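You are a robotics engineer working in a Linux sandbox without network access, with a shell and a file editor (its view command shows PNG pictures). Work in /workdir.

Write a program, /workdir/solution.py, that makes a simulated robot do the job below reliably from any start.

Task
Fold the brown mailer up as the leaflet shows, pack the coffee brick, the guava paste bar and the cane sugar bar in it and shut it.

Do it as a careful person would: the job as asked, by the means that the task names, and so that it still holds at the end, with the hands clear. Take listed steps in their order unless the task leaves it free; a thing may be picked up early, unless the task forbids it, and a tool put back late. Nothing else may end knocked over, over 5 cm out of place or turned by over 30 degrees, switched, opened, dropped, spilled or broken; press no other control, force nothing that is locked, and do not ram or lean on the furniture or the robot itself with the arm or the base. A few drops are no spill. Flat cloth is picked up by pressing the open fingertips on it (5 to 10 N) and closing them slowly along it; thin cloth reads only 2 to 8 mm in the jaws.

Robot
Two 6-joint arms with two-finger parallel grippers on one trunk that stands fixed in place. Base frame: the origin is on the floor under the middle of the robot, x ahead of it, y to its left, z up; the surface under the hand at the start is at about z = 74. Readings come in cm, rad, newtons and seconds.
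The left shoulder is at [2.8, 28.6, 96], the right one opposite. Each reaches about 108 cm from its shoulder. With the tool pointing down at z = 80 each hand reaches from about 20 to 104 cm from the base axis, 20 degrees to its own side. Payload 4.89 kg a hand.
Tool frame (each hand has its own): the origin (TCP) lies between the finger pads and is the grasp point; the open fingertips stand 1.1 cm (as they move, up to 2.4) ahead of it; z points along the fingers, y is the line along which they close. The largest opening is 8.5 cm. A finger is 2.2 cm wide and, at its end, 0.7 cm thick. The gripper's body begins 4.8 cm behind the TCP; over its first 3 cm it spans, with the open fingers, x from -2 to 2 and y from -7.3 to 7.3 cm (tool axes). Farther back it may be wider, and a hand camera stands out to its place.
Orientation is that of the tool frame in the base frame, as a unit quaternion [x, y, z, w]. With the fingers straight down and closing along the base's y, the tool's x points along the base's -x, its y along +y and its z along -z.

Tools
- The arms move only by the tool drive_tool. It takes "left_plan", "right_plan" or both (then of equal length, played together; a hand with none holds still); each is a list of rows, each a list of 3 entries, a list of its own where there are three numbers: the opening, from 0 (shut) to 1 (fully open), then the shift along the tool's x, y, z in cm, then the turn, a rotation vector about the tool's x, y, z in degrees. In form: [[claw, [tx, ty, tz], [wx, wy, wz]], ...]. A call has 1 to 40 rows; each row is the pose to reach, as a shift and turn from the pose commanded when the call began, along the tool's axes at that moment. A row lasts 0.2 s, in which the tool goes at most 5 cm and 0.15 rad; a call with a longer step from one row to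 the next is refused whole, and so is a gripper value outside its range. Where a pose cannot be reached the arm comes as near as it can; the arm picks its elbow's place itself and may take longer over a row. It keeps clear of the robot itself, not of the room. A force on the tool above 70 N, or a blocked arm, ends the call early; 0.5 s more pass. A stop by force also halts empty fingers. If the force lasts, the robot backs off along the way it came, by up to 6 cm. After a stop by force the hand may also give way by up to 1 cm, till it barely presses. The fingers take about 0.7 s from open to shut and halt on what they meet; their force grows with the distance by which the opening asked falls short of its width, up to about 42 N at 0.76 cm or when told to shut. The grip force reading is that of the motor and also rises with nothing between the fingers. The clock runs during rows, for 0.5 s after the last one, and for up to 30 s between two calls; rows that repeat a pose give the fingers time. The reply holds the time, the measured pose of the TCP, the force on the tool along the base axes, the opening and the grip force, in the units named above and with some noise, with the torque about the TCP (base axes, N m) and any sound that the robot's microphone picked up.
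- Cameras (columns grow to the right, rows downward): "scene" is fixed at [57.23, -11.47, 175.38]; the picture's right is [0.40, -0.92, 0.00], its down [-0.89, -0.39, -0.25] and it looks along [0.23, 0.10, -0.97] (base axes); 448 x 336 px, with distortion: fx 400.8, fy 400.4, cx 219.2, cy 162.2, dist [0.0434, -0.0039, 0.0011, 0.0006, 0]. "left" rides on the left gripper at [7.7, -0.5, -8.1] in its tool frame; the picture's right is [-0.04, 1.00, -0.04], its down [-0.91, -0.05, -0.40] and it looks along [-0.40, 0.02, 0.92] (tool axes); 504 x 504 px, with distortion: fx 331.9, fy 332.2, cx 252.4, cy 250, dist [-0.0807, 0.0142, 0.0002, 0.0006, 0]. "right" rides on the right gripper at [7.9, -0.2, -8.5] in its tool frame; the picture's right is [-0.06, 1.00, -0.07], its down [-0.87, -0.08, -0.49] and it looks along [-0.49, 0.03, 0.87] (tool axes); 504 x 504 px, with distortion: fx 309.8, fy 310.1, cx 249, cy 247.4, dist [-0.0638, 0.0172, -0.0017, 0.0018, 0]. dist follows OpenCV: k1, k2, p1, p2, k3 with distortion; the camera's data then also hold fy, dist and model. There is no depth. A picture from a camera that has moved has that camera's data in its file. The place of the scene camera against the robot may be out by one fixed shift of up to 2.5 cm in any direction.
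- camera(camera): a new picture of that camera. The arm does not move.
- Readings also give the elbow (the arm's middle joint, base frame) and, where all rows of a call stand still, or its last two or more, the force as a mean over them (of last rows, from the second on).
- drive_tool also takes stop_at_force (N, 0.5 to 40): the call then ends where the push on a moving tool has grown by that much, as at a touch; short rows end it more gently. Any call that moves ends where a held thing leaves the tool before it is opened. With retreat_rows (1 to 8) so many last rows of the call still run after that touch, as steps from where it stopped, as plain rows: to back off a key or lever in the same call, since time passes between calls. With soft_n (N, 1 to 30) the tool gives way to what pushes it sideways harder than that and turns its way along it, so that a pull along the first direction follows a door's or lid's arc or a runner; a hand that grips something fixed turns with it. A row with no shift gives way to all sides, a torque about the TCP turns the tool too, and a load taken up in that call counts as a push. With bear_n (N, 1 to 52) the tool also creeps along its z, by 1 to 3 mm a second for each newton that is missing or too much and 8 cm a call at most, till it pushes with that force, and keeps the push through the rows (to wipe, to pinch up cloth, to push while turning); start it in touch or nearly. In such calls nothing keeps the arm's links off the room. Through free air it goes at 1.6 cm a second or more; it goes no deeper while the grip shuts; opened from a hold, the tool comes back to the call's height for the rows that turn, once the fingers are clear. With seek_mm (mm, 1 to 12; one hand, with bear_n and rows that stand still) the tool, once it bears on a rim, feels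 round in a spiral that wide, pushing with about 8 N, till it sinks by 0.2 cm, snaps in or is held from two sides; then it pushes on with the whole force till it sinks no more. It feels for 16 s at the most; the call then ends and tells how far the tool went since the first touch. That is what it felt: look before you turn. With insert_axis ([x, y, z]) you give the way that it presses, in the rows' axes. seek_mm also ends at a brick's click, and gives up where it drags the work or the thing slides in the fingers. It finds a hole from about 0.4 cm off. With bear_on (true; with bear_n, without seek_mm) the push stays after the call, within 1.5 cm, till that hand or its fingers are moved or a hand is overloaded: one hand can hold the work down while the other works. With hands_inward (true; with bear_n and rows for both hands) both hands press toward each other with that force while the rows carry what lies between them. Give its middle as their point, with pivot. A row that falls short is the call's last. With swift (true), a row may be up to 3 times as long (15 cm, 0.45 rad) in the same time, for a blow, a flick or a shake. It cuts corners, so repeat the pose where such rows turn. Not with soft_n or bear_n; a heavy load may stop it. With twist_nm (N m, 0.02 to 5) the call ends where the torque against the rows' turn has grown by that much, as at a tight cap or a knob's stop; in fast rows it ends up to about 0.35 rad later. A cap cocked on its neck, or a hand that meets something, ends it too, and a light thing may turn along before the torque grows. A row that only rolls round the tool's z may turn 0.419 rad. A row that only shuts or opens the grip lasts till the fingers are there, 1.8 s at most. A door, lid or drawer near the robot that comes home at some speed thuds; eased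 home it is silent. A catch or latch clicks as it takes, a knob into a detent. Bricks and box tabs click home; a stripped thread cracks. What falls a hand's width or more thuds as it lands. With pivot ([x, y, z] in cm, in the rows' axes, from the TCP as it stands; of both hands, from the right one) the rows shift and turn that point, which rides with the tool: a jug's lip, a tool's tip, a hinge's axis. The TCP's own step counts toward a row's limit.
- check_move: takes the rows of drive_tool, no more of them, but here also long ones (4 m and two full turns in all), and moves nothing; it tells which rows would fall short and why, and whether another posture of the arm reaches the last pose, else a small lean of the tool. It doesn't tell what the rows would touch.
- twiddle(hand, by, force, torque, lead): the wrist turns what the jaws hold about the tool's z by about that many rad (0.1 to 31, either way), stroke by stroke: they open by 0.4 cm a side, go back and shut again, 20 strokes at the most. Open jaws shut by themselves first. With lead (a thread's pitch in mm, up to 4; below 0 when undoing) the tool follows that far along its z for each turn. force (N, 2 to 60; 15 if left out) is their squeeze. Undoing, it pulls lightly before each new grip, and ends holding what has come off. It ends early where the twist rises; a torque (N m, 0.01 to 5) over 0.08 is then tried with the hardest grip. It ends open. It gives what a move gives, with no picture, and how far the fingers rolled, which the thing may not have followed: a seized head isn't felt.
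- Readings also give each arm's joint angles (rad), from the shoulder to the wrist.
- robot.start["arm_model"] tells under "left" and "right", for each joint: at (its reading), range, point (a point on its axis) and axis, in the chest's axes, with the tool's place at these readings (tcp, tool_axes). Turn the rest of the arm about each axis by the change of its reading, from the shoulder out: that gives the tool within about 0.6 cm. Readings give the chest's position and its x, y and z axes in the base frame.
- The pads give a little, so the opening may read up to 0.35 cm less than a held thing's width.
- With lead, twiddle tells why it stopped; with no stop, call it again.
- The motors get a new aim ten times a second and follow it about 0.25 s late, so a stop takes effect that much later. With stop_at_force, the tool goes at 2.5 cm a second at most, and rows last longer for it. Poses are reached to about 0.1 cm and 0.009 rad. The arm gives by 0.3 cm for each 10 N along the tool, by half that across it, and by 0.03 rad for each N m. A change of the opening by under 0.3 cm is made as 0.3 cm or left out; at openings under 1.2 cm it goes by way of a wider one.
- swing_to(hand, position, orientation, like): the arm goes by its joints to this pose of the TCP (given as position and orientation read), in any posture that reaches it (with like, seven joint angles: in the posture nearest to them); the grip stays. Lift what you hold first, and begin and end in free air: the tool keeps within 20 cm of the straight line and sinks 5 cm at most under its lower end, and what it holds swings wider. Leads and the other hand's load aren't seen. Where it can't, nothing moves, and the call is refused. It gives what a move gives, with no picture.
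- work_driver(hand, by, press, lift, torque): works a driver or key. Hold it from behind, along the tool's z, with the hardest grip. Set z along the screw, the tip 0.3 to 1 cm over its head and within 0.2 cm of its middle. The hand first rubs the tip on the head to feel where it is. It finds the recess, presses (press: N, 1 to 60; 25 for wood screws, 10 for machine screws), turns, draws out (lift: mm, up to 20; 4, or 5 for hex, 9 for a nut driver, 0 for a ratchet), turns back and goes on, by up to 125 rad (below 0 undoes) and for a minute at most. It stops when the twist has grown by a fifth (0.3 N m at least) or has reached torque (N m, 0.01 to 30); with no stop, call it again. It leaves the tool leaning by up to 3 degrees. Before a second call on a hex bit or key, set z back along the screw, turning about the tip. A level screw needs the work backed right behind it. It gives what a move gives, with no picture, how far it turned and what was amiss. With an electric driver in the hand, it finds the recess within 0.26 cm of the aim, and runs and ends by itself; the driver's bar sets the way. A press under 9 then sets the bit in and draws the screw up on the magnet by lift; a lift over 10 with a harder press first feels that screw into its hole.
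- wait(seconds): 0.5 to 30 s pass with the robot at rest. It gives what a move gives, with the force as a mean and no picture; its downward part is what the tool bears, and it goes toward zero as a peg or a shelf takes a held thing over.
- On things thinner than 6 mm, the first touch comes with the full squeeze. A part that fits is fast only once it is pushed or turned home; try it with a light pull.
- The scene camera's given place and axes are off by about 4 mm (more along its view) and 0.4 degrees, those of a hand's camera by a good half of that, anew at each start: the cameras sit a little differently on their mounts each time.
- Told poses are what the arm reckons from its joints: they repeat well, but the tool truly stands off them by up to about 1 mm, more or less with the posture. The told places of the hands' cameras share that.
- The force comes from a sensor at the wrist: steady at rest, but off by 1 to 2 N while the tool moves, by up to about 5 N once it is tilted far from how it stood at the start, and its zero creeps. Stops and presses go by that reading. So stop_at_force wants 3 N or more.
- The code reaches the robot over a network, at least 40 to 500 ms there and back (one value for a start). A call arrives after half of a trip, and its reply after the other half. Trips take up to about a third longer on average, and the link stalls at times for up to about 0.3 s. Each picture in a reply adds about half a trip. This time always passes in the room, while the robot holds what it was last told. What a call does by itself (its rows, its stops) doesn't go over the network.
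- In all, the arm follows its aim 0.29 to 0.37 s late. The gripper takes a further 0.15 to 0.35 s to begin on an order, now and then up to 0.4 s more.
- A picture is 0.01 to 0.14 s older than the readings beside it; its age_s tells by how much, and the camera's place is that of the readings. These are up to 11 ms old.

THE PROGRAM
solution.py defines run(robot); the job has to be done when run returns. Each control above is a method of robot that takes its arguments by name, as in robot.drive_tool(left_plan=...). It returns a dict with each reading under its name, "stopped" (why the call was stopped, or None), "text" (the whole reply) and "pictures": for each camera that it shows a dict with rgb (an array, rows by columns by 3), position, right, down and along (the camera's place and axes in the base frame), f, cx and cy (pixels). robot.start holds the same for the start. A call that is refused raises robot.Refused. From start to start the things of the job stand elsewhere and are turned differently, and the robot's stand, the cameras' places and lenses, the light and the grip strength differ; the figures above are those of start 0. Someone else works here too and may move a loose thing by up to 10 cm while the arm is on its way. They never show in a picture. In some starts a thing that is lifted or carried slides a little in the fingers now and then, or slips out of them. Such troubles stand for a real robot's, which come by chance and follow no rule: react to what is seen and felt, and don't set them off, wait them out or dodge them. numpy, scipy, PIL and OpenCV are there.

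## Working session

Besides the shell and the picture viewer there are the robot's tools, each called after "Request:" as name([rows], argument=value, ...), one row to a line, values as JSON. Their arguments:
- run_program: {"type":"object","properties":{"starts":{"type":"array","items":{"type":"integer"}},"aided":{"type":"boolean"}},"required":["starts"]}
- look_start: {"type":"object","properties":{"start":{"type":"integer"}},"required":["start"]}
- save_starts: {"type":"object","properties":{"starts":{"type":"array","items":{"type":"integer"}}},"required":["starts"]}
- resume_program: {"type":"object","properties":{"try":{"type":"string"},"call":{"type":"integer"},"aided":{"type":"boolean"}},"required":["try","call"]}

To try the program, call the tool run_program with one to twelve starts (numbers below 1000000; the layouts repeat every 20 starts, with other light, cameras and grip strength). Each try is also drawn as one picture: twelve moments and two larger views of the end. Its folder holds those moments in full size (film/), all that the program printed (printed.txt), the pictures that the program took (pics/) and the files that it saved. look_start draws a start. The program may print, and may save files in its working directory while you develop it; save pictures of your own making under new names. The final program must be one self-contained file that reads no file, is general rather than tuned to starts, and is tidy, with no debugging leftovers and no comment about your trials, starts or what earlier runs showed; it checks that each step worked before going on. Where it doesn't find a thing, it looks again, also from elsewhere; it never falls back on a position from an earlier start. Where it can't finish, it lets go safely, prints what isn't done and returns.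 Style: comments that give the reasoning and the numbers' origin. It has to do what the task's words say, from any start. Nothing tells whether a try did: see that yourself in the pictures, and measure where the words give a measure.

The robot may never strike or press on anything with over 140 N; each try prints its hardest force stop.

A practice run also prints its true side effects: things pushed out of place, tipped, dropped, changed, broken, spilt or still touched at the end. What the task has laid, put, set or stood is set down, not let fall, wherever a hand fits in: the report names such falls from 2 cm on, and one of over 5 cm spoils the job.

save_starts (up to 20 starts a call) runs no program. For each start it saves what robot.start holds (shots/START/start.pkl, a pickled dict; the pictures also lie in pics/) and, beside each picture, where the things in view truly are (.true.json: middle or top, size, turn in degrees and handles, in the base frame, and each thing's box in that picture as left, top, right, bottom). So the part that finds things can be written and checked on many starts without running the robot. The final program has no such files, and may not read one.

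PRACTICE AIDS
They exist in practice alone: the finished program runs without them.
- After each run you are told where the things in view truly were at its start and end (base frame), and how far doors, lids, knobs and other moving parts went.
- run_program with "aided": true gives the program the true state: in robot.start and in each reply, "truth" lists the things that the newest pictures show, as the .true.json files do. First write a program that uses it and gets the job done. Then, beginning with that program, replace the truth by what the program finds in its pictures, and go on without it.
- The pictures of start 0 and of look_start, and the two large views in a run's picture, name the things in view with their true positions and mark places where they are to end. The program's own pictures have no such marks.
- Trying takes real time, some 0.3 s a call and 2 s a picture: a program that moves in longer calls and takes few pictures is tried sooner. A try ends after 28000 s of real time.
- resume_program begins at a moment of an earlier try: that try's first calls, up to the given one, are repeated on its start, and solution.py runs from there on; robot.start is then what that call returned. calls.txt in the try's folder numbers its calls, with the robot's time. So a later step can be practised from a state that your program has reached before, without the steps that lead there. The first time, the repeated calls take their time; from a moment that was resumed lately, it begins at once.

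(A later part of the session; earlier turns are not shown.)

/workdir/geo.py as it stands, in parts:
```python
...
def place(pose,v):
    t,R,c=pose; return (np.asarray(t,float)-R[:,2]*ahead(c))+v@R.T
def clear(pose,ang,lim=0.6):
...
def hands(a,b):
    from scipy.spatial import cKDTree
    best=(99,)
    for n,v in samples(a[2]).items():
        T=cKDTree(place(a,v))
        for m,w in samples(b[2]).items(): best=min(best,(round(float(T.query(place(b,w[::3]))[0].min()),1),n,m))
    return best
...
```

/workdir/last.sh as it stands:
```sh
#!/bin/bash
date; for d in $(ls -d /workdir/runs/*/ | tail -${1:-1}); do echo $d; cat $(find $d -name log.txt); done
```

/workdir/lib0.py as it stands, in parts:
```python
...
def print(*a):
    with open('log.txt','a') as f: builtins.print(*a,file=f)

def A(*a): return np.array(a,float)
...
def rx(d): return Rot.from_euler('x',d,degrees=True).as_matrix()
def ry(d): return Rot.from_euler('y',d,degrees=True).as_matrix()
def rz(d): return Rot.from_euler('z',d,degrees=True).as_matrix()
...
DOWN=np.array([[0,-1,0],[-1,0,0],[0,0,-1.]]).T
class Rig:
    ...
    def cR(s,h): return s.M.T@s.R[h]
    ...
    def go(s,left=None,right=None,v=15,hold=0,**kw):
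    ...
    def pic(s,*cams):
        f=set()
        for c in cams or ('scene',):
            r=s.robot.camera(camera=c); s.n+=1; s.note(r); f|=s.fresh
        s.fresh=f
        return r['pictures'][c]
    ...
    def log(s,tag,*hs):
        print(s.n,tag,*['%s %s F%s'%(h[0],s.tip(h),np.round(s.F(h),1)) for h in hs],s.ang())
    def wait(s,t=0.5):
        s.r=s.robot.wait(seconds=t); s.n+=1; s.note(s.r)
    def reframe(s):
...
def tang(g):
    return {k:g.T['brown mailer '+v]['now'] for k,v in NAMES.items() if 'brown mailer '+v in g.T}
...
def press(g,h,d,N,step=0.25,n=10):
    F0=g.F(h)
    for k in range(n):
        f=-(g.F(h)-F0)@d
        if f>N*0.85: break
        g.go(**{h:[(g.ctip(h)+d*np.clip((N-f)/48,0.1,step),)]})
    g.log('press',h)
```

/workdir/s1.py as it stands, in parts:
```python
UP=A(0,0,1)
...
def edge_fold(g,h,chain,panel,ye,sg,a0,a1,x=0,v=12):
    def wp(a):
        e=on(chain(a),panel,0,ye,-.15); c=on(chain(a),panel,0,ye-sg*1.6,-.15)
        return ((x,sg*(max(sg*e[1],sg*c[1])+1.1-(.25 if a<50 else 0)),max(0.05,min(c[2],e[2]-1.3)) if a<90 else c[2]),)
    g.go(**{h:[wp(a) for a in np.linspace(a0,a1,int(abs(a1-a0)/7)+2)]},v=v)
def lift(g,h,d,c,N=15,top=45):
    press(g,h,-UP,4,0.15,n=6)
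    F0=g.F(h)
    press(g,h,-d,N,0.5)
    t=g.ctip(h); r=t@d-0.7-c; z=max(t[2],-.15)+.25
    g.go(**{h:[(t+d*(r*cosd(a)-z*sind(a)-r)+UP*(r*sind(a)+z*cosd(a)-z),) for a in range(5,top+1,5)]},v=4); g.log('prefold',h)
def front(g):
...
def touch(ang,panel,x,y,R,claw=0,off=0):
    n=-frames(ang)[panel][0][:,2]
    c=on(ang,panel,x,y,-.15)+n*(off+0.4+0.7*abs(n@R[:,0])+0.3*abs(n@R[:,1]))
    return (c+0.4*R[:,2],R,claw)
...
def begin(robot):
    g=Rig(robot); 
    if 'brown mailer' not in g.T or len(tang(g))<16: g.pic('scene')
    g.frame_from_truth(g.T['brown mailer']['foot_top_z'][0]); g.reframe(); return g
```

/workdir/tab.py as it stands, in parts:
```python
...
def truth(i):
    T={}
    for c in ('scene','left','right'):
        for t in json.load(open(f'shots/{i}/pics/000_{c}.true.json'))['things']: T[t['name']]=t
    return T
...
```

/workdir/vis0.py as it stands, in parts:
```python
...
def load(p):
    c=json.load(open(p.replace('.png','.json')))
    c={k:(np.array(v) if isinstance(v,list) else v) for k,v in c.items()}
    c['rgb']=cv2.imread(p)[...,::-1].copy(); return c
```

```bash
cd /workdir && ls runs/024_start17 runs/024_start17/* | head -60; ./last.sh 3; cat runs/021_start17/log.txt 2>/dev/null || find runs/021_start17 -name log.txt | xargs cat
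```

```text
runs/024_start17/calls.txt
runs/024_start17/film.png
runs/024_start17/log.txt
runs/024_start17/printed.txt
runs/024_start17/solution.py

runs/024_start17:
calls.txt
film
film.png
log.txt
pics
printed.txt
solution.py

runs/024_start17/film:
00_50s.png
01_64s.png
02_76s.png
03_92s.png
04_110s.png
05_116s.png
06_124s.png
07_142s.png
08_162s.png
09_180s.png
10_202s.png
11_225s.png

runs/024_start17/pics:
089_scene.json
089_scene.png
090_scene.json
090_scene.png
091_right.json
091_right.png
107_right.json
107_right.png
154_right.json
154_right.png
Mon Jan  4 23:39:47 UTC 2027
/workdir/runs/022_start17/
9 press l 0.03 4.00 0.64 F -5.4 -9.6 32.1 M[0.  0.  0.2] y-82 t0
19 press r -0.05 -13.19 -0.75 F 0.6 0.4 0.0 M[0.  0.1 0.2] y-82 t0
25 press r -0.08 -12.41 -0.76 F 1.2 -11.7 1.4 M[-0.1  0.3  0.2] y-82 t0
26 prefold r -0.05 -10.42 4.56 F 1.8 -3.7 -1.6 front=44.1 back=3 M[0.1 0.4 0.4] y-82 t3
27 rel r -0.05 -13.37 0.39 F 0.2 0.5 0.5 front=17.3 back=0 M[-0.1  0.3  0.2] y-82 t0
30 front158 r -0.04 -1.85 2.60 F 0.4 -5.5 11.8 front=151.2 fearR=-43.8 fearL=-43.8 M[0.  0.1 0.2] y-82 t0
31 rel front=83.1 fearR=-19.5 fearL=-19.5
34 front162 r -0.06 -1.71 2.16 F 0.3 -3.1 9.0 front=156.5 fearR=-62.7 fearL=-62.7
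35 rel front=89.6 fearR=-30.5 fearL=-30.5 M[0.1 0.1 0.2] y-82 t0
43 press r -0.06 28.83 -0.06 F 0.0 -2.6 5.1 
46 press r -0.04 28.59 -0.03 F 0.6 10.6 2.4 
47 prefold r -0.09 26.12 4.83 F 0.3 0.2 0.1 tuck=-1.2 M[ 0.1 -0.2  0.2] y-82 t0
48 rel r -0.02 28.96 0.46 F 0.9 -0.1 0.1 
55 press l -16.88 0.03 0.21 F 0.0 -2.6 24.9 M[0.  0.  0.2] y-82 t0
56 back60 r -0.01 14.94 19.03 F 0.2 0.3 0.0 M[-0.  -0.1  0.2] y-82 t0
57 back r -0.02 0.38 20.02 F 0.6 0.3 0.1 
58 slid r -0.02 2.19 4.31 F 0.1 -0.1 0.3 
61 back158 r -0.06 0.37 2.27 F 0.2 0.2 0.6 
resume stopped in row 3 (left hand): th
65 walls M[0.  0.  0.2] y-82 t0
71 press l -3.23 -0.51 0.36 F -2.2 -2.2 24.2 
75 fear90 r 9.64 -1.50 1.73 F 2.6 1.1 -1.1 fearR=88.7
76 fear150 r 6.44 -2.21 1.71 F 2.2 1.2 -0.9 front=86.1 fearR=147.8
77 rel r 15.25 -2.11 5.76 F 1.6 1.2 -1.5 front=83 fearR=75.6
79 bear90 r 9.65 1.43 1.76 F 1.9 0.1 -1.1 
80 bear150 r 6.45 2.09 1.68 F 1.9 0.2 -1.2 
81 rel r 15.18 2.04 5.75 F 1.5 0.6 -1.6 
/workdir/runs/023_start17/
6 press r -0.04 28.90 -0.02 F 0.4 0.2 5.0 front=89.6 fearL=-30.5 M[0.  0.  0.2] y-82 t0
10 press r 0.00 28.52 -0.04 F 0.0 14.1 1.6 M[-0.  -0.1  0.2] y-82 t0
11 prefold r 0.09 26.55 4.02 F 2.6 9.3 3.1 tuck=42.1 M[-0.1 -0.5  0.2] y-82 t0
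12 rel r -0.06 28.95 0.22 F 0.5 0.5 -0.1 tuck=16.4
18 press l -16.89 -0.25 -0.02 F 1.9 -7.4 41.1 M[-0.1 -0.2  0.2] y-82 t0
19 back60 r -0.01 13.27 19.20 F 0.1 2.0 1.1 back=53.3 lid=14.3 tuck=29.4 topL=-0.7 innerL=0.8
20 back r 0.03 -0.68 19.23 F 0.2 0.9 1.4 back=97.4 lid=10.6 tuck=25
21 slid r 0.00 2.26 4.18 F 0.0 0.8 2.9 back=127.9 lid=1.1
24 back162 r 0.02 0.78 2.70 F 1.4 11.8 21.8 front=83.3 back=149.4 lid=-1.5 bearR=-28.9 bearL=-28.9 M[-0.1 -0.3  0.2] y-82 t0
resume stopped in row 3 (left hand): th
28 walls front=81.7 back=83.5 lid=1.4 tuck=17.7 bearR=-11.9 bearL=-11.9 M[0.  0.  0.2] y-82 t0
34 press l -3.22 -0.49 0.37 F -2.4 -3.1 25.0 fearR=-30.4
38 fear90 r 9.67 -1.58 1.82 F 2.9 0.2 -1.5 front=87.2 fearR=88.3
39 fear150 r 6.42 -2.21 1.73 F 2.4 1.1 -0.7 front=85.7 fearR=148.3
40 rel r 15.20 -2.16 5.75 F 2.1 1.1 -1.6 front=82.9 fearR=75.6
42 bear90 r 9.66 1.39 1.76 F 2.9 0.8 -0.9 back=86.2 bearR=88.5
43 bear150 r 6.50 2.13 1.90 F 4.7 -0.1 0.9 front=81.5 back=65.8 bearR=124.9 wingR=56.4 M[-0.4  0.6  0.2] y-79 t0
44 rel r 15.16 1.98 5.77 F 1.5 1.0 -1.2 back=71.7 fearR=65.5 bearR=63.2 wingR=25.6
/workdir/runs/024_start17/
5 bear90 r 9.55 1.57 1.35 F 2.5 1.5 -1.9 front=81.7 back=85 fearR=-30.4 bearR=87.6 fearL=-30.4 bearL=-11.9 M[0.  0.  0.2] y-82 t0
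6 bear150 r 6.13 2.41 1.32 F 2.6 -0.0 -1.7 back=79.5 bearR=148.1
7 rel r 15.56 2.56 4.30 F 1.6 0.8 -1.6 back=77.7 bearR=75.6
8 nudged back=79.5 wingR=9.8 M[-0.7  0.9  0.2] y-75 t0
10 fear90 r 9.51 -1.51 1.35 F 3.4 0.7 -2.1 front=84.7 fearR=79 M[-0.6  0.9  0.2] y-75 t0
11 fear150 r 6.29 -2.10 1.30 F 3.7 3.3 -0.4 front=76.8 fearR=172
12 rel r 15.49 -2.49 4.34 F 1.3 1.0 -1.2 front=74 fearR=90.2 M[-0.6  0.9  0.2] y-76 t0
13 nudged front=89.9 M[0.  0.  0.2] y-75 t0
19 press r 24.82 -0.04 -0.06 F 1.1 -2.5 4.8 
25 press r 24.16 -0.03 -0.04 F 11.5 -1.3 3.9 
26 prefold r 22.64 -0.03 4.40 F 12.3 -1.5 7.9 topR=11.6 innerR=28.9
27 rel r 25.07 -0.02 0.34 F 0.6 0.3 0.3 topR=-0 innerR=9.4
28 p50 r 22.21 0.01 3.64 F 4.8 0.5 2.1 topR=13.2 innerR=32.9
29 outer40 r 16.04 0.01 9.21 F 2.5 0.4 1.3 outerR=31 topR=14.3 innerR=50.5
30 outer88 r 7.71 0.02 9.99 F 1.1 -0.7 1.4 back=76.1 outerR=75.1 innerR=58.6 bearR=84.7
31 at r 9.83 0.03 8.38 F 1.7 0.1 1.3 outerR=55 topR=10.1 innerR=89.6 bearR=76.9
32 c12 r 8.77 0.01 8.19 F 1.4 -0.5 1.4 back=74.6 outerR=62.3 innerR=90.3 bearR=79.5
33 c25 r 8.26 0.01 7.90 F 1.2 0.6 1.3 outerR=65.3 innerR=92.7 bearR=80.7
34 c40 r 7.90 0.04 7.43 F 1.3 0.3 0.8 outerR=67.2 innerR=97.1 bearR=81.4
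35 c55 r 7.63 0.04 7.09 F 0.8 0.1 1.4 outerR=68.2 innerR=100.7
36 c70 r 7.42 0.03 6.88 F 1.2 -1.1 2.9 outerR=68.9 topR=9.4 innerR=103.1
37 ridge r 7.41 0.04 6.84 F 1.4 -1.0 8.5 bearR=82.1
38 ridge r 7.27 0.03 6.79 F 0.1 -1.2 12.3 outerR=70 bearR=85.1
39 ridge r 7.21 0.06 6.76 F -1.9 -3.4 17.5 outerR=70.7 bearR=86.8
40 ridge r 7.06 0.06 6.72 F -5.1 -4.9 21.6 outerR=72 topR=8 innerR=104.5 bearR=89.8
41 ridge r 7.00 0.05 6.70 F -8.2 -6.9 26.5 outerR=72.8 topR=7.2 innerR=105.2 bearR=91.8
42 ridge r 6.98 0.05 6.69 F -8.3 -6.7 26.6 back=75.2
43 rel r 22.17 -0.02 7.67 F 1.8 0.4 -1.1 l -2.88 -0.85 0.41 F -4.0 1.2 24.2 outerR=35.6 topR=1.4 innerR=61.5 bearR=75.6
44 pre r 11.55 0.00 4.96 F 2.9 0.9 -0.3 back=74.5 outerR=59 topR=6 innerR=93.2 bearR=78
45 up r 6.86 0.06 6.92 F 10.3 0.3 -6.4 outerR=82 topR=-6.8 innerR=65.1 bearR=86.6
46 close r 7.52 0.01 7.03 F 8.1 0.9 -10.5 outerR=67.3 topR=-8.5 innerR=82.3 bearR=81.2 outerL=2.7 M[0.  0.  0.6] y-75 t3
47 p100 gap 7.00 grip 19.1 r 7.28 0.04 5.24 F 10.6 0.0 -8.2 outerR=71 topR=-6.5 innerR=100.9 bearR=82.9 outerL=1.1 M[0.  0.  0.3] y-75 t1
48 p140 gap 6.60 grip 19.4 r 7.64 0.04 3.62 F 4.2 -0.1 4.4 topR=-1.5 innerR=111.9 M[0.  0.  0.2] y-75 t0
49 p155 gap 6.60 grip 20.1 r 7.72 0.05 3.34 F -4.2 -2.9 11.5 outerR=72.1 topR=2.2 innerR=110 bearR=87
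50 p165 gap 6.65 grip 20.7 r 8.04 0.05 3.06 F -4.6 -2.4 9.8 back=75.2 outerR=70.9 topR=3.3 innerR=109.2 bearR=83.3
51 p172 gap 6.65 grip 20.4 r 8.28 0.06 2.91 F -9.1 -2.8 9.3 M[ 0.1 -0.   0.2] y-75 t0
52 p180 gap 6.65 grip 21.0 r 8.49 0.04 2.87 F -9.5 -2.5 8.6 topR=4.1 innerR=108.6 outerL=0.5 M[ 0.2 -0.1  0.2] y-75 t0
53 squeeze gap 6.65 r 8.52 0.04 2.87 F -8.8 -2.4 8.6 outerR=70
54 eased gap 6.65 r 8.56 0.06 2.86 F -9.2 -1.2 8.7 M[ 0.3 -0.1  0.2] y-75 t0
55 opened r 8.61 0.06 2.97 F -8.4 -1.3 9.0 back=75.9 bearR=82.6
4 at r 9.78 -0.02 8.35 F 2.7 -0.6 0.5 front=64 back=59.9 outerR=90.6 topR=3.7 innerR=28.3 fearR=90.7 bearR=90.6 fearL=-0.7 bearL=-0.9 M[0.  0.  0.2] y-82 t0
5 c12 r 8.71 -0.02 8.18 F 2.5 0.1 0.5 outerR=97.3 topR=5.6 innerR=30 fearR=106.3 bearR=104.3
6 c25 r 8.33 -0.01 7.99 F 2.5 -0.3 3.0 outerR=99.1 topR=8.6 innerR=35.3 fearR=109.8 bearR=107.6
7 c40 r 7.83 0.00 7.60 F 1.8 -1.6 6.1 front=62.4 outerR=100.7 topR=14.6 innerR=46.7 fearR=113.5 bearR=110.4
8 c55 r 7.57 -0.01 7.29 F 1.8 -1.6 5.9 front=60.6 back=58.1 outerR=101.5 topR=23.4 innerR=49.7 fearR=114.2 bearR=111.1
9 c70 r 7.28 -0.01 7.06 F 1.0 -0.7 8.5 front=59.3 back=56.7 outerR=103.1 topR=29.6 innerR=47.7 fearR=118.2 bearR=115
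10 ridge r 7.28 -0.01 6.96 F -0.6 -2.2 12.1 front=58.4 back=55.4 topR=38.6 innerR=40.4 fearR=116.5
11 ridge r 7.25 -0.00 6.83 F -1.1 -3.0 13.9 outerR=102.1 topR=53.8 innerR=31.9 fearR=113.5 bearR=112.3
12 ridge r 7.21 0.00 6.80 F -1.3 -4.4 17.8 topR=57.6
13 ridge r 7.15 0.00 6.72 F -2.7 -6.4 23.1 front=57.8 topR=60.1 fearR=114.5 bearR=113.8
14 ridge r 7.09 0.00 6.68 F -2.7 -7.6 28.0 outerR=102.9 topR=61.1 innerR=30.8 fearR=115.2 bearR=114.8
15 ridge r 7.03 -0.00 6.64 F -4.9 -9.1 34.7 outerR=103.6 innerR=29.5 fearR=117.1 bearR=116.1
16 rel r 22.03 0.01 8.03 F 1.3 0.5 -0.8 l -2.75 0.15 0.48 F -7.5 -2.6 24.8 front=56.4 lid=0.9 outerR=59 topR=32.9 innerR=25.7 fearR=72.7 bearR=72.3 M[0.  0.1 0.2] y-82 t0
17 pre r 11.52 0.00 4.85 F 2.3 0.6 0.0 outerR=76.3 topR=48.2 innerR=33.9 fearR=80.9 bearR=80.7 M[0.  0.  0.2] y-82 t0
18 up r 6.55 -0.02 6.70 F 2.4 0.9 -1.4 outerR=88.1 topR=39 innerR=29.2 fearR=88.3 bearR=88.3
19 close r 7.21 -0.02 6.99 F 1.9 0.3 -1.0 outerR=89 topR=37.3 innerR=27.8 fearR=89 bearR=89.2
20 p100 gap 5.72 grip 1.9 r 6.96 0.00 5.18 F 2.7 -1.3 -0.5 outerR=88.1 topR=56.5 innerR=44
21 p140 gap 3.92 grip 0.5 r 7.61 0.03 3.19 F 0.3 0.2 2.5 outerR=89.2 topR=58.3 innerR=80.1 fearR=90.5 bearR=90.8
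22 p155 gap 3.05 grip 2.8 r 8.08 -0.00 2.80 F 2.4 -0.7 5.0 outerR=87.8 topR=54.3 innerR=97.5 fearR=88.1 bearR=88
23 p165 gap 2.52 grip 6.7 r 8.33 0.01 2.54 F -3.7 -0.6 4.2 outerR=88.6 topR=51.2 innerR=107.6 M[ 0.1 -0.   0.2] y-82 t0
24 p172 gap 2.27 grip 11.4 r 8.46 0.01 2.47 F -5.5 -0.8 4.8 front=57 back=56.4 topR=50 innerR=112 fearR=88.8 bearR=88.9
25 p180 gap 1.55 grip 13.6 r 8.89 -0.02 2.33 F -3.7 -0.4 2.2 front=57.8 back=57.4 outerR=89.9 innerR=120.6 fearR=89.4 M[ 0.2 -0.   0.2] y-82 t0
26 squeeze gap 1.32 r 9.01 0.00 2.32 F -2.7 0.4 1.9 back=58.1 topR=51.8 innerR=122.1 bearR=89.6
27 eased gap 1.45 r 8.99 -0.01 2.25 F -2.8 0.8 0.4 front=58.6 innerR=121.2
28 opened r 9.07 -0.03 2.27 F -0.1 0.2 0.7 outerR=89.2 topR=47.6 innerR=113.9
```

```bash
cd /workdir && cat tab.py vis0.py; python3 -c "
import json
t=json.load(open('shots/17/pics/000_scene.true.json'))
print(type(t))
for x in (t if isinstance(t,list) else t.get('things',t)): print(x)
" | cut -c1-420
```

```text
import json,glob,numpy as np
def truth(i):
    T={}
    for c in ('scene','left','right'):
        for t in json.load(open(f'shots/{i}/pics/000_{c}.true.json'))['things']: T[t['name']]=t
    return T
if __name__=='__main__':
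    names=set()
    for i in range(20):
        T=truth(i); names|=set(T)
        m=T['brown mailer']
        print(i,m['centre'],m['size'],m['yaw'],m['foot_top_z'],T['brown mailer inside']['size'],'|',*[ (T[n]['centre'][:2],T[n]['size'],T[n]['yaw']) if n in T else None for n in ('coffee brick','guava paste bar','cane sugar bar')])
    print(sorted(names))
    for i in (4,):
        for n,t in truth(i).items(): 
            t.pop('box',0); print(t)
import pickle,cv2,numpy as np
from tab import truth
def project(c,P):
    d=np.asarray(P,float)-c['position']; z=d@c['along']; x=d@c['right']/z; y=d@c['down']/z
    k1,k2,p1,p2,k3=c['dist']; r=x*x+y*y; s=1+k1*r+k2*r*r+k3*r**3
    return np.stack([c['cx']+c['f']*(x*s+2*p1*x*y+p2*(r+2*x*x)),c['cy']+c['fy']*(y*s+p1*(r+2*y*y)+2*p2*x*y)],-1)
def start(i): return pickle.load(open(f'shots/{i}/start.pkl','rb'))
if __name__=='__main__':
    out=[]
    for i in range(20):
        c=start(i)['pictures']['scene']; z=truth(i)['brown mailer']['foot_top_z'][0]
        X,Y=np.meshgrid(np.arange(125,25,-1/3),np.arange(65,-65,-1/3),indexing='ij')
        uv=project(c,np.stack([X,Y,X*0+z],-1)).astype(np.float32)
        im=cv2.remap(c['rgb'],uv[...,0],uv[...,1],cv2.INTER_LINEAR)[...,::-1].copy()
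        for x in (40,60,80,100): cv2.line(im,(0,(125-x)*3),(15,(125-x)*3),(255,255,255)); cv2.putText(im,str(x),(16,(125-x)*3),0,0.35,(255,255,255))
        cv2.putText(im,str(i),(350,25),0,0.8,(0,255,255),2)
        out.append(im)
    cv2.imwrite('v/a.png',np.vstack([np.hstack(out[r*5:r*5+5]) for r in range(4)]))
import json
def load(p):
    c=json.load(open(p.replace('.png','.json')))
    c={k:(np.array(v) if isinstance(v,list) else v) for k,v in c.items()}
    c['rgb']=cv2.imread(p)[...,::-1].copy(); return c
<class 'dict'>
{'name': 'brown mailer', 'centre': [58.0, -13.9, 74.6], 'size': [18.6, 10.3, 0.3], 'yaw': -82.0, 'tilt': 0, 'foot_top_z': [74.4, 74.7], 'box': [152, 173, 225, 223]}
{'name': 'coffee brick', 'centre': [76.7, -34.4, 75.5], 'size': [8.6, 5.3, 2.1], 'yaw': -75.0, 'tilt': 0, 'foot_top_z': [74.4, 76.5], 'box': [264, 150, 296, 173]}
{'name': 'brown mailer inside', 'top': [58.4, -13.8, 74.7], 'size': [14.2, 7.6], 'yaw': -82.0}
{'name': 'guava paste bar', 'centre': [59.0, 16.0, 75.3], 'size': [7.3, 4.2, 1.7], 'yaw': 51.0, 'tilt': 0, 'foot_top_z': [74.4, 76.1], 'box': [81, 142, 107, 171]}
{'name': 'cane sugar bar', 'centre': [74.2, -43.4, 75.3], 'size': [6.9, 4.2, 1.8], 'yaw': 9.0, 'tilt': 0, 'foot_top_z': [74.4, 76.2], 'box': [297, 168, 316, 195]}
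{'name': 'brown mailer right inner wall', 'centre': [60.9, -33.3, 74.6], 'handles': [[61.2, -35.7, 74.6]], 'moves': 'turns', 'axis': [-0.99, -0.15, 0.0], 'pivot': [60.4, -30.2, 74.6], 'now': -0.0, 'shut_open': [90.0, 0.0], 'box': [242, 193, 271, 231]}
{'name': 'brown mailer right wall top', 'centre': [60.4, -29.9, 74.6], 'moves': 'turns', 'axis': [-0.99, -0.15, 0.0], 'pivot': [60.3, -29.5, 74.6], 'now': -0.0, 'shut_open': [90.0, 0.0], 'box': [240, 192, 249, 227]}
{'name': 'brown mailer left inner wall', 'centre': [55.1, 5.6, 74.6], 'handles': [[54.8, 8.0, 74.6]], 'moves': 'turns', 'axis': [0.99, 0.15, 0.0], 'pivot': [55.6, 2.5, 74.6], 'now': -0.0, 'shut_open': [90.0, 0.0], 'box': [107, 164, 137, 202]}
{'name': 'brown mailer left wall top', 'centre': [55.7, 2.2, 74.6], 'moves': 'turns', 'axis': [0.99, 0.15, 0.0], 'pivot': [55.7, 1.8, 74.6], 'now': -0.0, 'shut_open': [90.0, 0.0], 'box': [128, 168, 139, 201]}
{'name': 'brown mailer right outer wall', 'centre': [59.9, -26.3, 74.6], 'moves': 'turns', 'axis': [-0.99, -0.15, 0.0], 'pivot': [59.4, -23.1, 74.6], 'now': -0.0, 'shut_open': [90.0, 0.0], 'box': [217, 187, 247, 228]}
{'name': 'brown mailer right front ear', 'centre': [51.5, -26.2, 74.6], 'handles': [[52.1, -27.8, 74.6]], 'moves': 'turns', 'axis': [-0.99, -0.15, 0.0], 'pivot': [50.9, -24.0, 74.6], 'now': -0.0, 'shut_open': [90.0, 0.0], 'box': [211, 224, 232, 246]}
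{'name': 'brown mailer left outer wall', 'centre': [56.2, -1.4, 74.6], 'moves': 'turns', 'axis': [0.99, 0.15, 0.0], 'pivot': [56.7, -4.6, 74.6], 'now': -0.0, 'shut_open': [90.0, 0.0], 'box': [130, 167, 161, 208]}
{'name': 'brown mailer left back ear', 'centre': [64.5, -1.5, 74.6], 'handles': [[63.9, 0.1, 74.6]], 'moves': 'turns', 'axis': [0.99, 0.15, 0.0], 'pivot': [65.1, -3.7, 74.6], 'now': 0.0, 'shut_open': [90.0, 0.0], 'box': [147, 150, 168, 172]}
{'name': 'brown mailer left front ear', 'centre': [48.2, -3.9, 74.6], 'handles': [[48.3, -2.2, 74.6]], 'moves': 'turns', 'axis': [0.99, 0.15, 0.0], 'pivot': [48.3, -6.2, 74.6], 'now': -0.0, 'shut_open': [90.0, 0.0], 'box': [132, 206, 153, 230]}
{'name': 'brown mailer right back ear', 'centre': [67.8, -23.8, 74.6], 'handles': [[67.7, -25.5, 74.6]], 'moves': 'turns', 'axis': [-0.99, -0.15, 0.0], 'pivot': [67.7, -21.5, 74.6], 'now': 0.0, 'shut_open': [90.0, 0.0], 'box': [224, 165, 243, 188]}
{'name': 'brown mailer left lid wing', 'centre': [72.9, -1.0, 74.6], 'handles': [[73.5, 1.6, 74.6]], 'moves': 'turns', 'axis': [0.99, 0.15, 0.0], 'pivot': [73.1, -3.3, 74.6], 'now': 0.0, 'shut_open': [90.0, 0.0], 'box': [156, 122, 179, 150]}
```

View /workdir/start0/pics/000_scene.png

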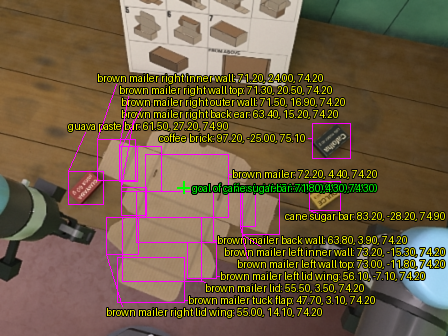

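```bash
cd /workdir && cat > t3.py <<'E'
from tab import truth
import numpy as np
for i in range(20):
    T=truth(i)
    for j in (i+20,i+40):
        try: T={**truth(j),**T}
        except Exception: pass
    m=T['brown mailer']; a=np.radians(m['yaw']); R=np.array([[np.cos(a),np.sin(a)],[-np.sin(a),np.cos(a)]])
    s=''
    for n in T:
        if 'mailer' in n or 'goal' in n: continue
        t=T[n]; p=R@(np.array(t.get('centre',t.get('top'))[:2])-m['centre'][:2]); s+=' %s(%.0f,%.0f,%.0f)'%(n[:3],*p,(t['yaw']-m['yaw'])%180)
    print(i,m['centre'],m['yaw'],s)
E
python3 t3.py; grep -l bear_n runs/*/solution.py | head -3; grep -h "bear_n=" runs/*/solution.py | sort | uniq | head
```

```text
0 [72.2, 4.4, 74.2] 93.0  cof(-31,-23,60) gua(23,9,70) can(-33,-9,55)
1 [70.7, -12.6, 74.1] 66.0  cof(-27,5,11) gua(31,-0,8) can(-31,-9,88)
2 [59.9, -13.2, 74.8] -90.0  cof(-26,-7,166) gua(34,14,129) can(36,-8,156)
3 [76.0, 3.3, 73.2] -107.0  cof(-26,-17,25) gua(39,11,27) can(29,16,78)
4 [54.1, -19.0, 73.9] -92.0  cof(-43,-5,164) gua(20,9,29) can(31,-3,140)
5 [63.3, 1.0, 74.8] -110.0  cof(20,10,177) gua(18,32,156) can(-23,-15,136)
6 [61.7, -0.2, 73.5] -78.0  cof(-24,8,62) gua(24,-8,56) can(24,7,171)
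7 [69.3, -12.7, 74.4] 112.0  cof(-40,-6,4) gua(28,-12,114) can(-32,24,40)
8 [57.6, -8.5, 75.1] -108.0  cof(-31,9,173) gua(18,26,130) can(31,-1,35)
9 [81.4, 0.7, 74.4] 93.0  cof(25,10,88) gua(-24,25,136) can(-32,11,70)
10 [67.2, -2.5, 73.9] -106.0  cof(-28,5,82) gua(38,5,158) can(14,23,39)
11 [61.2, 0.7, 73.6] -112.0  cof(29,-5,3) gua(23,26,40) can(-19,-9,77)
12 [63.9, -5.4, 73.9] -62.0  cof(24,-13,41) gua(26,13,34) can(-44,12,138)
13 [69.3, -15.3, 75.0] -135.0  cof(-30,-33,140) gua(25,19,72) can(24,8,146)
14 [68.0, 2.1, 73.2] -95.0  cof(-18,16,136) gua(22,18,94) can(34,8,141)
15 [67.2, 14.1, 73.5] -109.0  cof(11,30,71) gua(-25,-20,168) can(31,23,102)
16 [70.1, 9.6, 73.5] -73.0  cof(-27,17,56) gua(26,-7,69) can(29,7,56)
17 [58.0, -13.9, 74.6] -82.0  cof(23,16,7) gua(-29,5,133) can(31,12,91)
18 [63.3, 7.0, 74.8] -72.0  cof(32,6,73) gua(-22,14,152) can(26,16,171)
19 [75.8, 18.9, 74.9] -96.0  cof(22,15,57) gua(-14,-15,103) can(25,25,73)
runs/004_start14/solution.py
runs/005_start14/solution.py
runs/006_start14/solution.py
```

```bash
cd /workdir
cat > s2.py <<'E'
def bear(g,h,N,d=-UP,on=True):
    ax=(g.cR(h).T@d).tolist(); t0=g.r['t']
    kw=dict(bear_on=True) if on else {}
    g.go(**{h:[(None,)]},hold=4,bear_n=N,insert_axis=ax,**kw); g.log('bear %.1fs'%(g.r['t']-t0),h)
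def pre(g):
    RL=rz(-35)@ry(-45)@DOWN
    g.go(left=[((-5,4,15),RL,0),((0,4,0.8),)],right=[((8,-14,22),DOWN,0.7),((0,-13.2,6),)],v=22)
    g.pic('right','left')
    g.go(right=[((0,-13.2,0.5),),((0,-13.1,0.2),)])
    try: bear(g,'left',35)
    except g.robot.Refused as e: print('refused',e); press(g,'left',-UP,35,1.0)
    lift(g,'right',A(0,-1,0),5.15)
    g.go(right=[((0,-13.3,5.5),),((3,-13,12),),((14,0,14),),((12,20,12),),((0,28.9,5),),((0,28.9,0.5),),((0,28.9,0.2),)],v=22); g.log('rel','left')
    g.pic('right','scene'); g.reframe()
    lift(g,'right',A(0,1,0),21.63)
    g.go(right=[((0,29,5.5),),((0,29,0.5),)]); g.log('rel','right','left'); g.reframe()
def backwall(g):
    g.go(left=[((0,4,2),),((-12,2,6),),((-16,0,4),ry(-15)@rz(-90)@DOWN,0.9),((-16,0,0.9),)],v=22)
    try: bear(g,'left',25)
    except g.robot.Refused as e: print('refused',e); press(g,'left',-UP,25,0.5)
    tp=tang(g)['tuck']
    ch=lambda a:dict(back=a,lid=min(10,a),tuck=tp+2)
    edge_fold(g,'right',ch,'tuck',27.45,1,0,100); g.log('back','right','left')
    R=rx(-15)@rz(90)@DOWN; w='right'
    ch=lambda a:dict(back=a,lid=6,tuck=24)
    g.go(right=[touch(ch(125),'tuck',0,25,R),touch(ch(128),'lid',0,21,R),touch(ch(128),'lid',0,12,R),touch(ch(130),'back',0,10.4,R)],v=10); g.log('slid',w)
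    a1=163
    g.go(right=[touch(ch(a),'back',0,10.4,R) for a in np.linspace(130,a1,6)],v=3); g.wait(1); g.pic('scene'); g.log('back%d'%a1,w,'left')
    g.go(right=[touch(ch(a),'back',0,10.4,R) for a in np.linspace(a1,128,4)]+[touch(ch(128),'lid',0,12,R),touch(ch(125),'lid',0,21,R)]+[touch(ch(a),'tuck',0,25,R) for a in range(120,69,-10)],v=12); g.log('rel',w,'left'); g.reframe()
def frontwall(g):
    g.go(right=[((3,12,26),),((3,-8,26),rx(10)@DOWN,0.7),((0,-13.3,6),),((0,-13.3,0.5),)],v=22)
    ch=lambda a:dict(front=a)
    a1=164
    edge_fold(g,'right',ch,'front',-11.68,-1,15,135); edge_fold(g,'right',ch,'front',-11.68,-1,135,a1,v=3); g.wait(1); g.pic('right'); g.log('front%d'%a1,'right','left')
    edge_fold(g,'right',ch,'front',-11.68,-1,a1,68,v=20); g.log('rel')
    g.go(right=[((20,-10,14),DOWN)],left=[((-18,0,6),),((-20,-4,14),DOWN)],v=22); g.pic('scene'); g.log('walls'); g.reframe()
E
cat > e1.py <<'E'
def run(robot):
    g=begin(robot); pre(g); backwall(g); frontwall(g)
E
cat lib0.py model0.py s1.py s2.py e1.py > solution.py
```

```text
(no output)
```

Request:
run_program(starts=[14], aided=true)

```text
start 14: the program crashed; ended at 81 s after 54 calls; force stops 0; side effects: none; picture: runs/025_start14/film.png
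truly, at the start (base frame, cm): brown mailer middle [68.0, 2.1, 73.2], turned -95.0 degrees; coffee brick middle [85.0, 18.3, 74.0], turned 41.0 degrees; brown mailer inside top [68.4, 2.0, 73.4], turned -95.0 degrees; guava paste bar middle [83.6, -21.0, 73.9], turned 179.0 degrees; cane sugar bar middle [73.4, -32.5, 74.0], turned 46.0 degrees; brown mailer left front ear middle [60.8, 14.0, 73.2], turned to -0.0 degrees (shut 90.0, open 0.0); brown mailer left inner wall middle [69.7, 21.7, 73.2], turned to -0.0 degrees (shut 90.0, open 0.0); brown mailer left wall top middle [69.4, 18.2, 73.2], turned to -0.0 degrees (shut 90.0, open 0.0); brown mailer left outer wall middle [69.1, 14.6, 73.2], turned to -0.0 degrees (shut 90.0, open 0.0); brown mailer front wall middle [59.6, 2.8, 73.2], turned to 0.0 degrees (shut 90.0, open 0.0); brown mailer left back ear middle [77.2, 12.5, 73.2], turned to 0.0 degrees (shut 90.0, open 0.0); brown mailer right inner wall middle [66.2, -17.5, 73.2], turned to -0.0 degrees (shut 90.0, open 0.0); brown mailer right front ear middle [58.7, -8.4, 73.2], turned to -0.0 degrees (shut 90.0, open 0.0); brown mailer right wall top middle [66.5, -14.1, 73.2], turned to -0.0 degrees (shut 90.0, open 0.0); brown mailer right outer wall middle [66.8, -10.5, 73.2], turned to -0.0 degrees (shut 90.0, open 0.0); brown mailer back wall middle [76.3, 1.3, 73.2], turned to -0.0 degrees (shut 90.0, open 0.0)
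truly, at the end (base frame, cm): brown mailer middle [68.3, 2.4, 73.2], turned -95.0 degrees; coffee brick middle [85.0, 18.3, 74.0], turned 41.0 degrees; brown mailer inside top [68.7, 2.3, 73.4], turned -95.0 degrees; guava paste bar middle [83.6, -21.0, 73.9], turned 179.0 degrees; cane sugar bar middle [73.4, -32.5, 74.0], turned 46.0 degrees; brown mailer left wall top middle [69.7, 18.5, 73.2], turned to -0.3 degrees (shut 90.0, open 0.0); brown mailer left inner wall middle [70.0, 22.0, 73.2], turned to 0.3 degrees (shut 90.0, open 0.0); brown mailer left outer wall middle [69.4, 14.9, 73.2], turned to 0.0 degrees (shut 90.0, open 0.0); brown mailer left front ear middle [61.1, 14.3, 73.2], turned to 0.0 degrees (shut 90.0, open 0.0); brown mailer left back ear middle [77.5, 12.9, 73.2], turned to 0.1 degrees (shut 90.0, open 0.0); brown mailer left lid wing middle [85.8, 11.5, 73.2], turned to 0.0 degrees (shut 90.0, open 0.0); brown mailer front wall middle [60.0, 3.1, 73.2], turned to 0.2 degrees (shut 90.0, open 0.0); brown mailer back wall middle [76.7, 1.7, 73.2], turned to 0.0 degrees (shut 90.0, open 0.0); brown mailer lid middle [84.9, 0.9, 73.2], turned to -0.0 degrees (shut 90.0, open 0.0); brown mailer right front ear middle [59.1, -8.1, 73.2], turned to 0.0 degrees (shut 90.0, open 0.0); brown mailer right back ear middle [75.6, -9.6, 73.2], turned to 0.0 degrees (shut 90.0, open 0.0)
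truly, parts that move: brown mailer left front ear turns from 90 (shut) to 0 (open) degrees: -0 at the start, -0 to -0 on the way, 0 at the end; brown mailer left inner wall turns from 90 (shut) to 0 (open) degrees: -0 at the start, -0 to 0.4 on the way, 0.3 at the end; brown mailer left wall top turns from 90 (shut) to 0 (open) degrees: -0 at the start, -0.4 to -0 on the way, -0.3 at the end; brown mailer left outer wall turns from 90 (shut) to 0 (open) degrees: -0 at the start, -0.1 to 0.1 on the way, 0 at the end; brown mailer front wall turns from 90 (shut) to 0 (open) degrees: 0 at the start, 0 to 0.2 on the way, 0.2 at the end; brown mailer left back ear turns from 90 (shut) to 0 (open) degrees: 0 at the start, 0 to 0.1 on the way, 0.1 at the end; brown mailer right inner wall turns from 90 (shut) to 0 (open) degrees: -0 at the start, -0 to -0 on the way, -0 at the end; brown mailer right front ear turns from 90 (shut) to 0 (open) degrees: -0 at the start, -0 to -0 on the way, 0 at the end
Traceback (most recent call last):
  File "solution.py", line 330, in run
    g=begin(robot); pre(g); backwall(g); frontwall(g)
                                         ~~~~~~~~~^^^
  File "solution.py", line 328, in frontwall
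    g.go(right=[((20,-10,14),DOWN)],left=[((-18,0,6),),((-20,-4,14),DOWN)],v=22); g.pic('scene'); g.log('walls'); g.reframe()
    ~~~~^^^^^^^^^^^^^^^^^^^^^^^^^^^^^^^^^^^^^^^^^^^^^^^^^^^^^^^^^^^^^^^^^^^^^^^^
  File "solution.py", line 64, in go
    s.r=s.robot.drive_tool(**a,**kw); s.n+=1; s.note(s.r); st=s.r['stopped']
        ~~~~~~~~~~~~~~~~~~^^^^^^^^^^
Refused: row 1 steps farther than a row can; nothing moved
```

```bash
cd /workdir && ./last.sh
```

```text
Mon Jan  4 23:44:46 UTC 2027
/workdir/runs/025_start14/
6 bear 1.7s l 0.04 3.95 0.58 F 0.7 -7.8 25.8 M[0.  0.  0.1] y-95 t0
11 press r -0.06 -13.08 -0.11 F 0.8 1.1 5.7 
16 press r -0.11 -12.62 -0.10 F 1.8 -13.2 8.8 M[-0.   0.1  0.1] y-95 t0
17 prefold r -0.01 -10.23 4.19 F 0.3 -0.1 0.0 M[-0.   0.3  0.1] y-95 t0
OFF right 12.62 ['right hand out of reach, approached as far as the arm can: row 14 (row 14: joint 3 at its end (1 is at the shoulder); short by 1.5 cm and 0.0 rad)']
  >> 18 ['right hand out of reach, approached as far as the arm can: row 14 (row 14: joint 3 at its end (1 is at the shoulder); short by 1.5 cm and 0.0 rad)']
18 rel l -0.05 4.27 0.57 F 0.9 -1.5 34.5 
OFF right 12.59 []
OFF right 12.59 []
OFF right 12.54 []
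OFF right 12.56 []
OFF right 12.59 []
OFF right 12.54 []
26 press r 7.17 23.29 8.52 F 0.3 0.1 1.1 M[0.  0.  0.1] y-95 t0
OFF right 12.61 []
OFF right 12.59 []
OFF right 12.53 []
OFF right 12.58 []
OFF right 12.59 []
OFF right 12.51 []
OFF right 12.58 []
OFF right 12.56 []
OFF right 12.55 []
OFF right 12.57 []
36 press r 7.15 20.12 8.54 F -0.0 0.3 1.0 
OFF right 12.52 []
37 prefold r 7.16 19.16 10.69 F -0.3 -0.2 0.2 
OFF right 16.19 ['right hand out of reach, approached as far as the arm can: row 2 (row 2: joint 3 at its end (1 is at the shoulder); short by 1.5 cm and 0.0 rad)']
  >> 38 ['right hand out of reach, approached as far as the arm can: row 2 (row 2: joint 3 at its end (1 is at the shoulder); short by 1.5 cm and 0.0 rad)']
38 rel r 7.09 22.46 13.48 F 0.6 -0.5 0.7 l -0.01 3.98 0.57 F 1.3 -0.9 33.7 
40 bear 1.8s l -15.94 0.02 0.24 F 3.3 -3.9 23.2 
OFF right 16.13 []
41 back r 7.21 -6.36 32.70 F 0.3 0.4 0.1 l -15.96 0.02 0.24 F 3.2 -4.2 24.5 
OFF right 16.11 []
42 slid r 7.13 -4.35 17.10 F -0.0 0.1 0.9 M[-0.1 -0.   0.1] y-95 t0
OFF right 16.07 []
45 back163 r 7.13 -6.37 14.65 F 0.3 0.4 0.8 l -15.96 0.02 0.24 F 3.3 -4.1 24.3 
OFF right 16.14 []
46 rel r 7.19 3.23 31.81 F -0.1 -1.0 0.1 l -15.96 0.02 0.24 F 3.4 -4.0 24.3 
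OFF right 43.61 ['right hand out of reach, approached as far as the arm can: row 2 (row 2: joint 3 at its end (1 is at the shoulder); short by 1.1 cm and 0.0 rad)']
  >> 47 ['right hand out of reach, approached as far as the arm can: row 2 (row 2: joint 3 at its end (1 is at the shoulder); short by 1.1 cm and 0.0 rad)']
OFF right 36.43 ['right hand out of reach, approached as far as the arm can: row 2 (row 2: joint 3 at its end (1 is at the shoulder); short by 0.9 cm and 0.0 rad)']
  >> 48 ['right hand out of reach, approached as far as the arm can: row 2 (row 2: joint 3 at its end (1 is at the shoulder); short by 0.9 cm and 0.0 rad)']
OFF right 35.74 []
51 front164 r 8.04 4.30 35.88 F 0.7 0.7 0.4 l -15.87 0.03 0.24 F 3.3 -3.9 24.2 M[0.  0.  0.1] y-95 t0
OFF right 41.03 []
52 rel 
resume stopped in row 2 (left hand): th
```

```bash
cd /workdir
cat > t2.py <<'E'
from geo import *
exec(open('s1.py').read())
for lean,tl,tw,y in((15,50,0,2.8),(15,50,90,2.8),(20,50,0,3),(20,50,-30,3),(20,50,30,3),(25,45,0,3.2),(25,45,30,3.2),(25,45,60,3.2)):
    H=(A(1,y,.6),rx(lean)@ry(-tl)@rz(tw)@DOWN,0)
    print(lean,tl,tw,y,'cam',place(H,A(7.9,0,-8.3)))
    for a in(0,100,130,160):
        T=dict(back=95,front=a,fearL=-60*(a>150),fearR=-60*(a>150))
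        W=touch(T,'front',1,-10.3,rx(25)@DOWN,0.7) if a else (A(1,-13,0),DOWN,0.7)
        c=' '.join([x for x in clear(H,T,0.8).split() if not(x.startswith('pad') and ('base' in x or 'table' in x))][:4])
        print('  ',a,c,hands(H,W))
E
python3 t2.py
```

```text
15 50 0 2.8 cam [-7.21 -6.61  5.21]
   0 body/lid:-0.41 body/wingL:-0.32 body/back:-0.29 wr3/wingL:-0.13 (2.1, 'cam', 'cou+')
   100 body/lid:-0.41 body/wingL:-0.32 body/back:-0.29 wr3/wingL:-0.13 (2.0, 'cam', 'fol+')
   130 body/front:-1.06 body/lid:-0.41 body/wingL:-0.32 body/back:-0.29 (0.5, 'body', 'fol+')
   160 spr+/front:-0.65 body/lid:-0.41 body/wingL:-0.32 body/back:-0.29 (0.0, 'body', 'cou+')
15 50 90 2.8 cam [-2.14 -0.55 13.1 ]
   0 drv-/lid:-1.49 cou-/back:-1.21 fol-/back:-0.51 body/lid:-0.41 (5.7, 'cam', 'wr3')
   100 drv-/lid:-1.49 cou-/back:-1.21 cou+/front:-0.84 drv+/front:-0.84 (1.5, 'cou+', 'pad+')
   130 cou+/front:-2.98 drv-/lid:-1.49 cou-/back:-1.21 body/front:-1.06 (0.2, 'cam', 'body')
   160 fol+/front:-1.72 drv-/lid:-1.49 cou-/back:-1.21 fol-/back:-0.51 (0.0, 'body', 'cou+')
20 50 0 3 cam [-7.21 -6.78  4.37]
   0 body/back:-0.06 body/lid:0.01 body/wingL:0.15 body/bearL:0.26 (2.0, 'cam', 'cou+')
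   100 body/back:-0.06 cam/fearL:-0.06 body/lid:0.01 body/wingL:0.15 (2.5, 'body', 'pad+')
   130 body/front:-1.31 body/fearL:-0.61 body/back:-0.06 body/lid:0.01 (0.4, 'body', 'fol+')
   160 spr+/front:-0.67 fol+/front:-0.07 fol-/front:-0.07 body/back:-0.06 (0.0, 'body', 'cou+')
20 50 -30 3 cam [-9.75 -4.75  1.89]
   0 cou+/back:-1.56 cam/outerL:-1.28 drv+/back:-1.17 cam/table:-0.98 (5.9, 'cou-', 'body')
   100 cam/fearL:-1.93 cou+/back:-1.56 cam/outerL:-1.28 drv+/back:-1.17 (0.9, 'cou-', 'fol+')
   130 cou+/back:-1.56 cam/fearL:-1.34 cam/outerL:-1.28 drv+/back:-1.17 (0.1, 'cou-', 'fol+')
   160 cam/fearL:-2.32 cou+/back:-1.56 cam/outerL:-1.28 drv+/back:-1.17 (0.0, 'cou-', 'fol+')
20 50 30 3 cam [-4.67 -6.82  7.58]
   0 body/lid:-0.30 body/wingL:0.12 body/back:0.28 cou-/lid:0.33 (1.3, 'cam', 'cou+')
   100 body/lid:-0.30 body/wingL:0.12 body/back:0.28 cou-/lid:0.33 (0.0, 'cam', 'fol+')
   130 body/front:-2.05 spr+/front:-0.66 drv+/front:-0.51 body/fearL:-0.30 (0.1, 'cam', 'cou+')
   160 drv+/front:-1.21 fol+/front:-1.17 drv+/fearL:-1.11 cou+/front:-0.87 (0.1, 'body', 'fol+')
25 45 0 3.2 cam [-6.58 -7.16  4.13]
   0 fol+/base:0.35 body/back:0.37 body/lid:0.49 pad+/back:0.54 (1.1, 'cam', 'fol+')
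   100 body/front:-0.01 fol+/base:0.35 body/back:0.37 cam/front:0.40 (1.7, 'body', 'pad+')
   130 body/front:-1.58 body/fearL:-0.28 spr+/front:-0.28 spr-/front:-0.27 (0.1, 'body', 'fol+')
   160 spr+/front:-0.73 fol-/front:-0.13 fol+/front:-0.13 cou+/front:0.04 (0.0, 'drv-', 'spr+')
25 45 30 3.2 cam [-3.79 -7.39  7.11]
   0 body/lid:0.33 pad-/back:0.54 spr-/back:0.60 fol-/back:0.71 (0.2, 'cam', 'body')
   100 body/front:0.02 body/fearL:0.22 body/lid:0.33 pad-/back:0.54 (0.1, 'brk', 'cou+')
   130 body/front:-1.80 drv+/front:-1.12 spr+/front:-0.91 body/fearL:-0.14 (0.0, 'cam', 'cou+')
   160 fol+/front:-1.26 cou+/front:-1.21 drv+/front:-0.97 drv+/fearL:-0.77 (0.0, 'spr-', 'fol+')
25 45 60 3.2 cam [-1.74 -5.63 10.19]
   0 cou-/lid:-1.26 drv-/lid:-1.26 cou-/back:-0.28 body/lid:-0.21 (0.4, 'cam', 'body')
   100 cou-/lid:-1.26 drv-/lid:-1.26 cou-/back:-0.28 body/lid:-0.21 (0.1, 'cam', 'cou+')
   130 drv+/front:-1.73 cou+/front:-1.30 cou-/lid:-1.26 drv-/lid:-1.26 (0.1, 'brk', 'cou+')
   160 fol+/front:-1.51 cou-/lid:-1.26 drv-/lid:-1.26 cou+/front:-1.20 (0.0, 'body', 'fol+')
```

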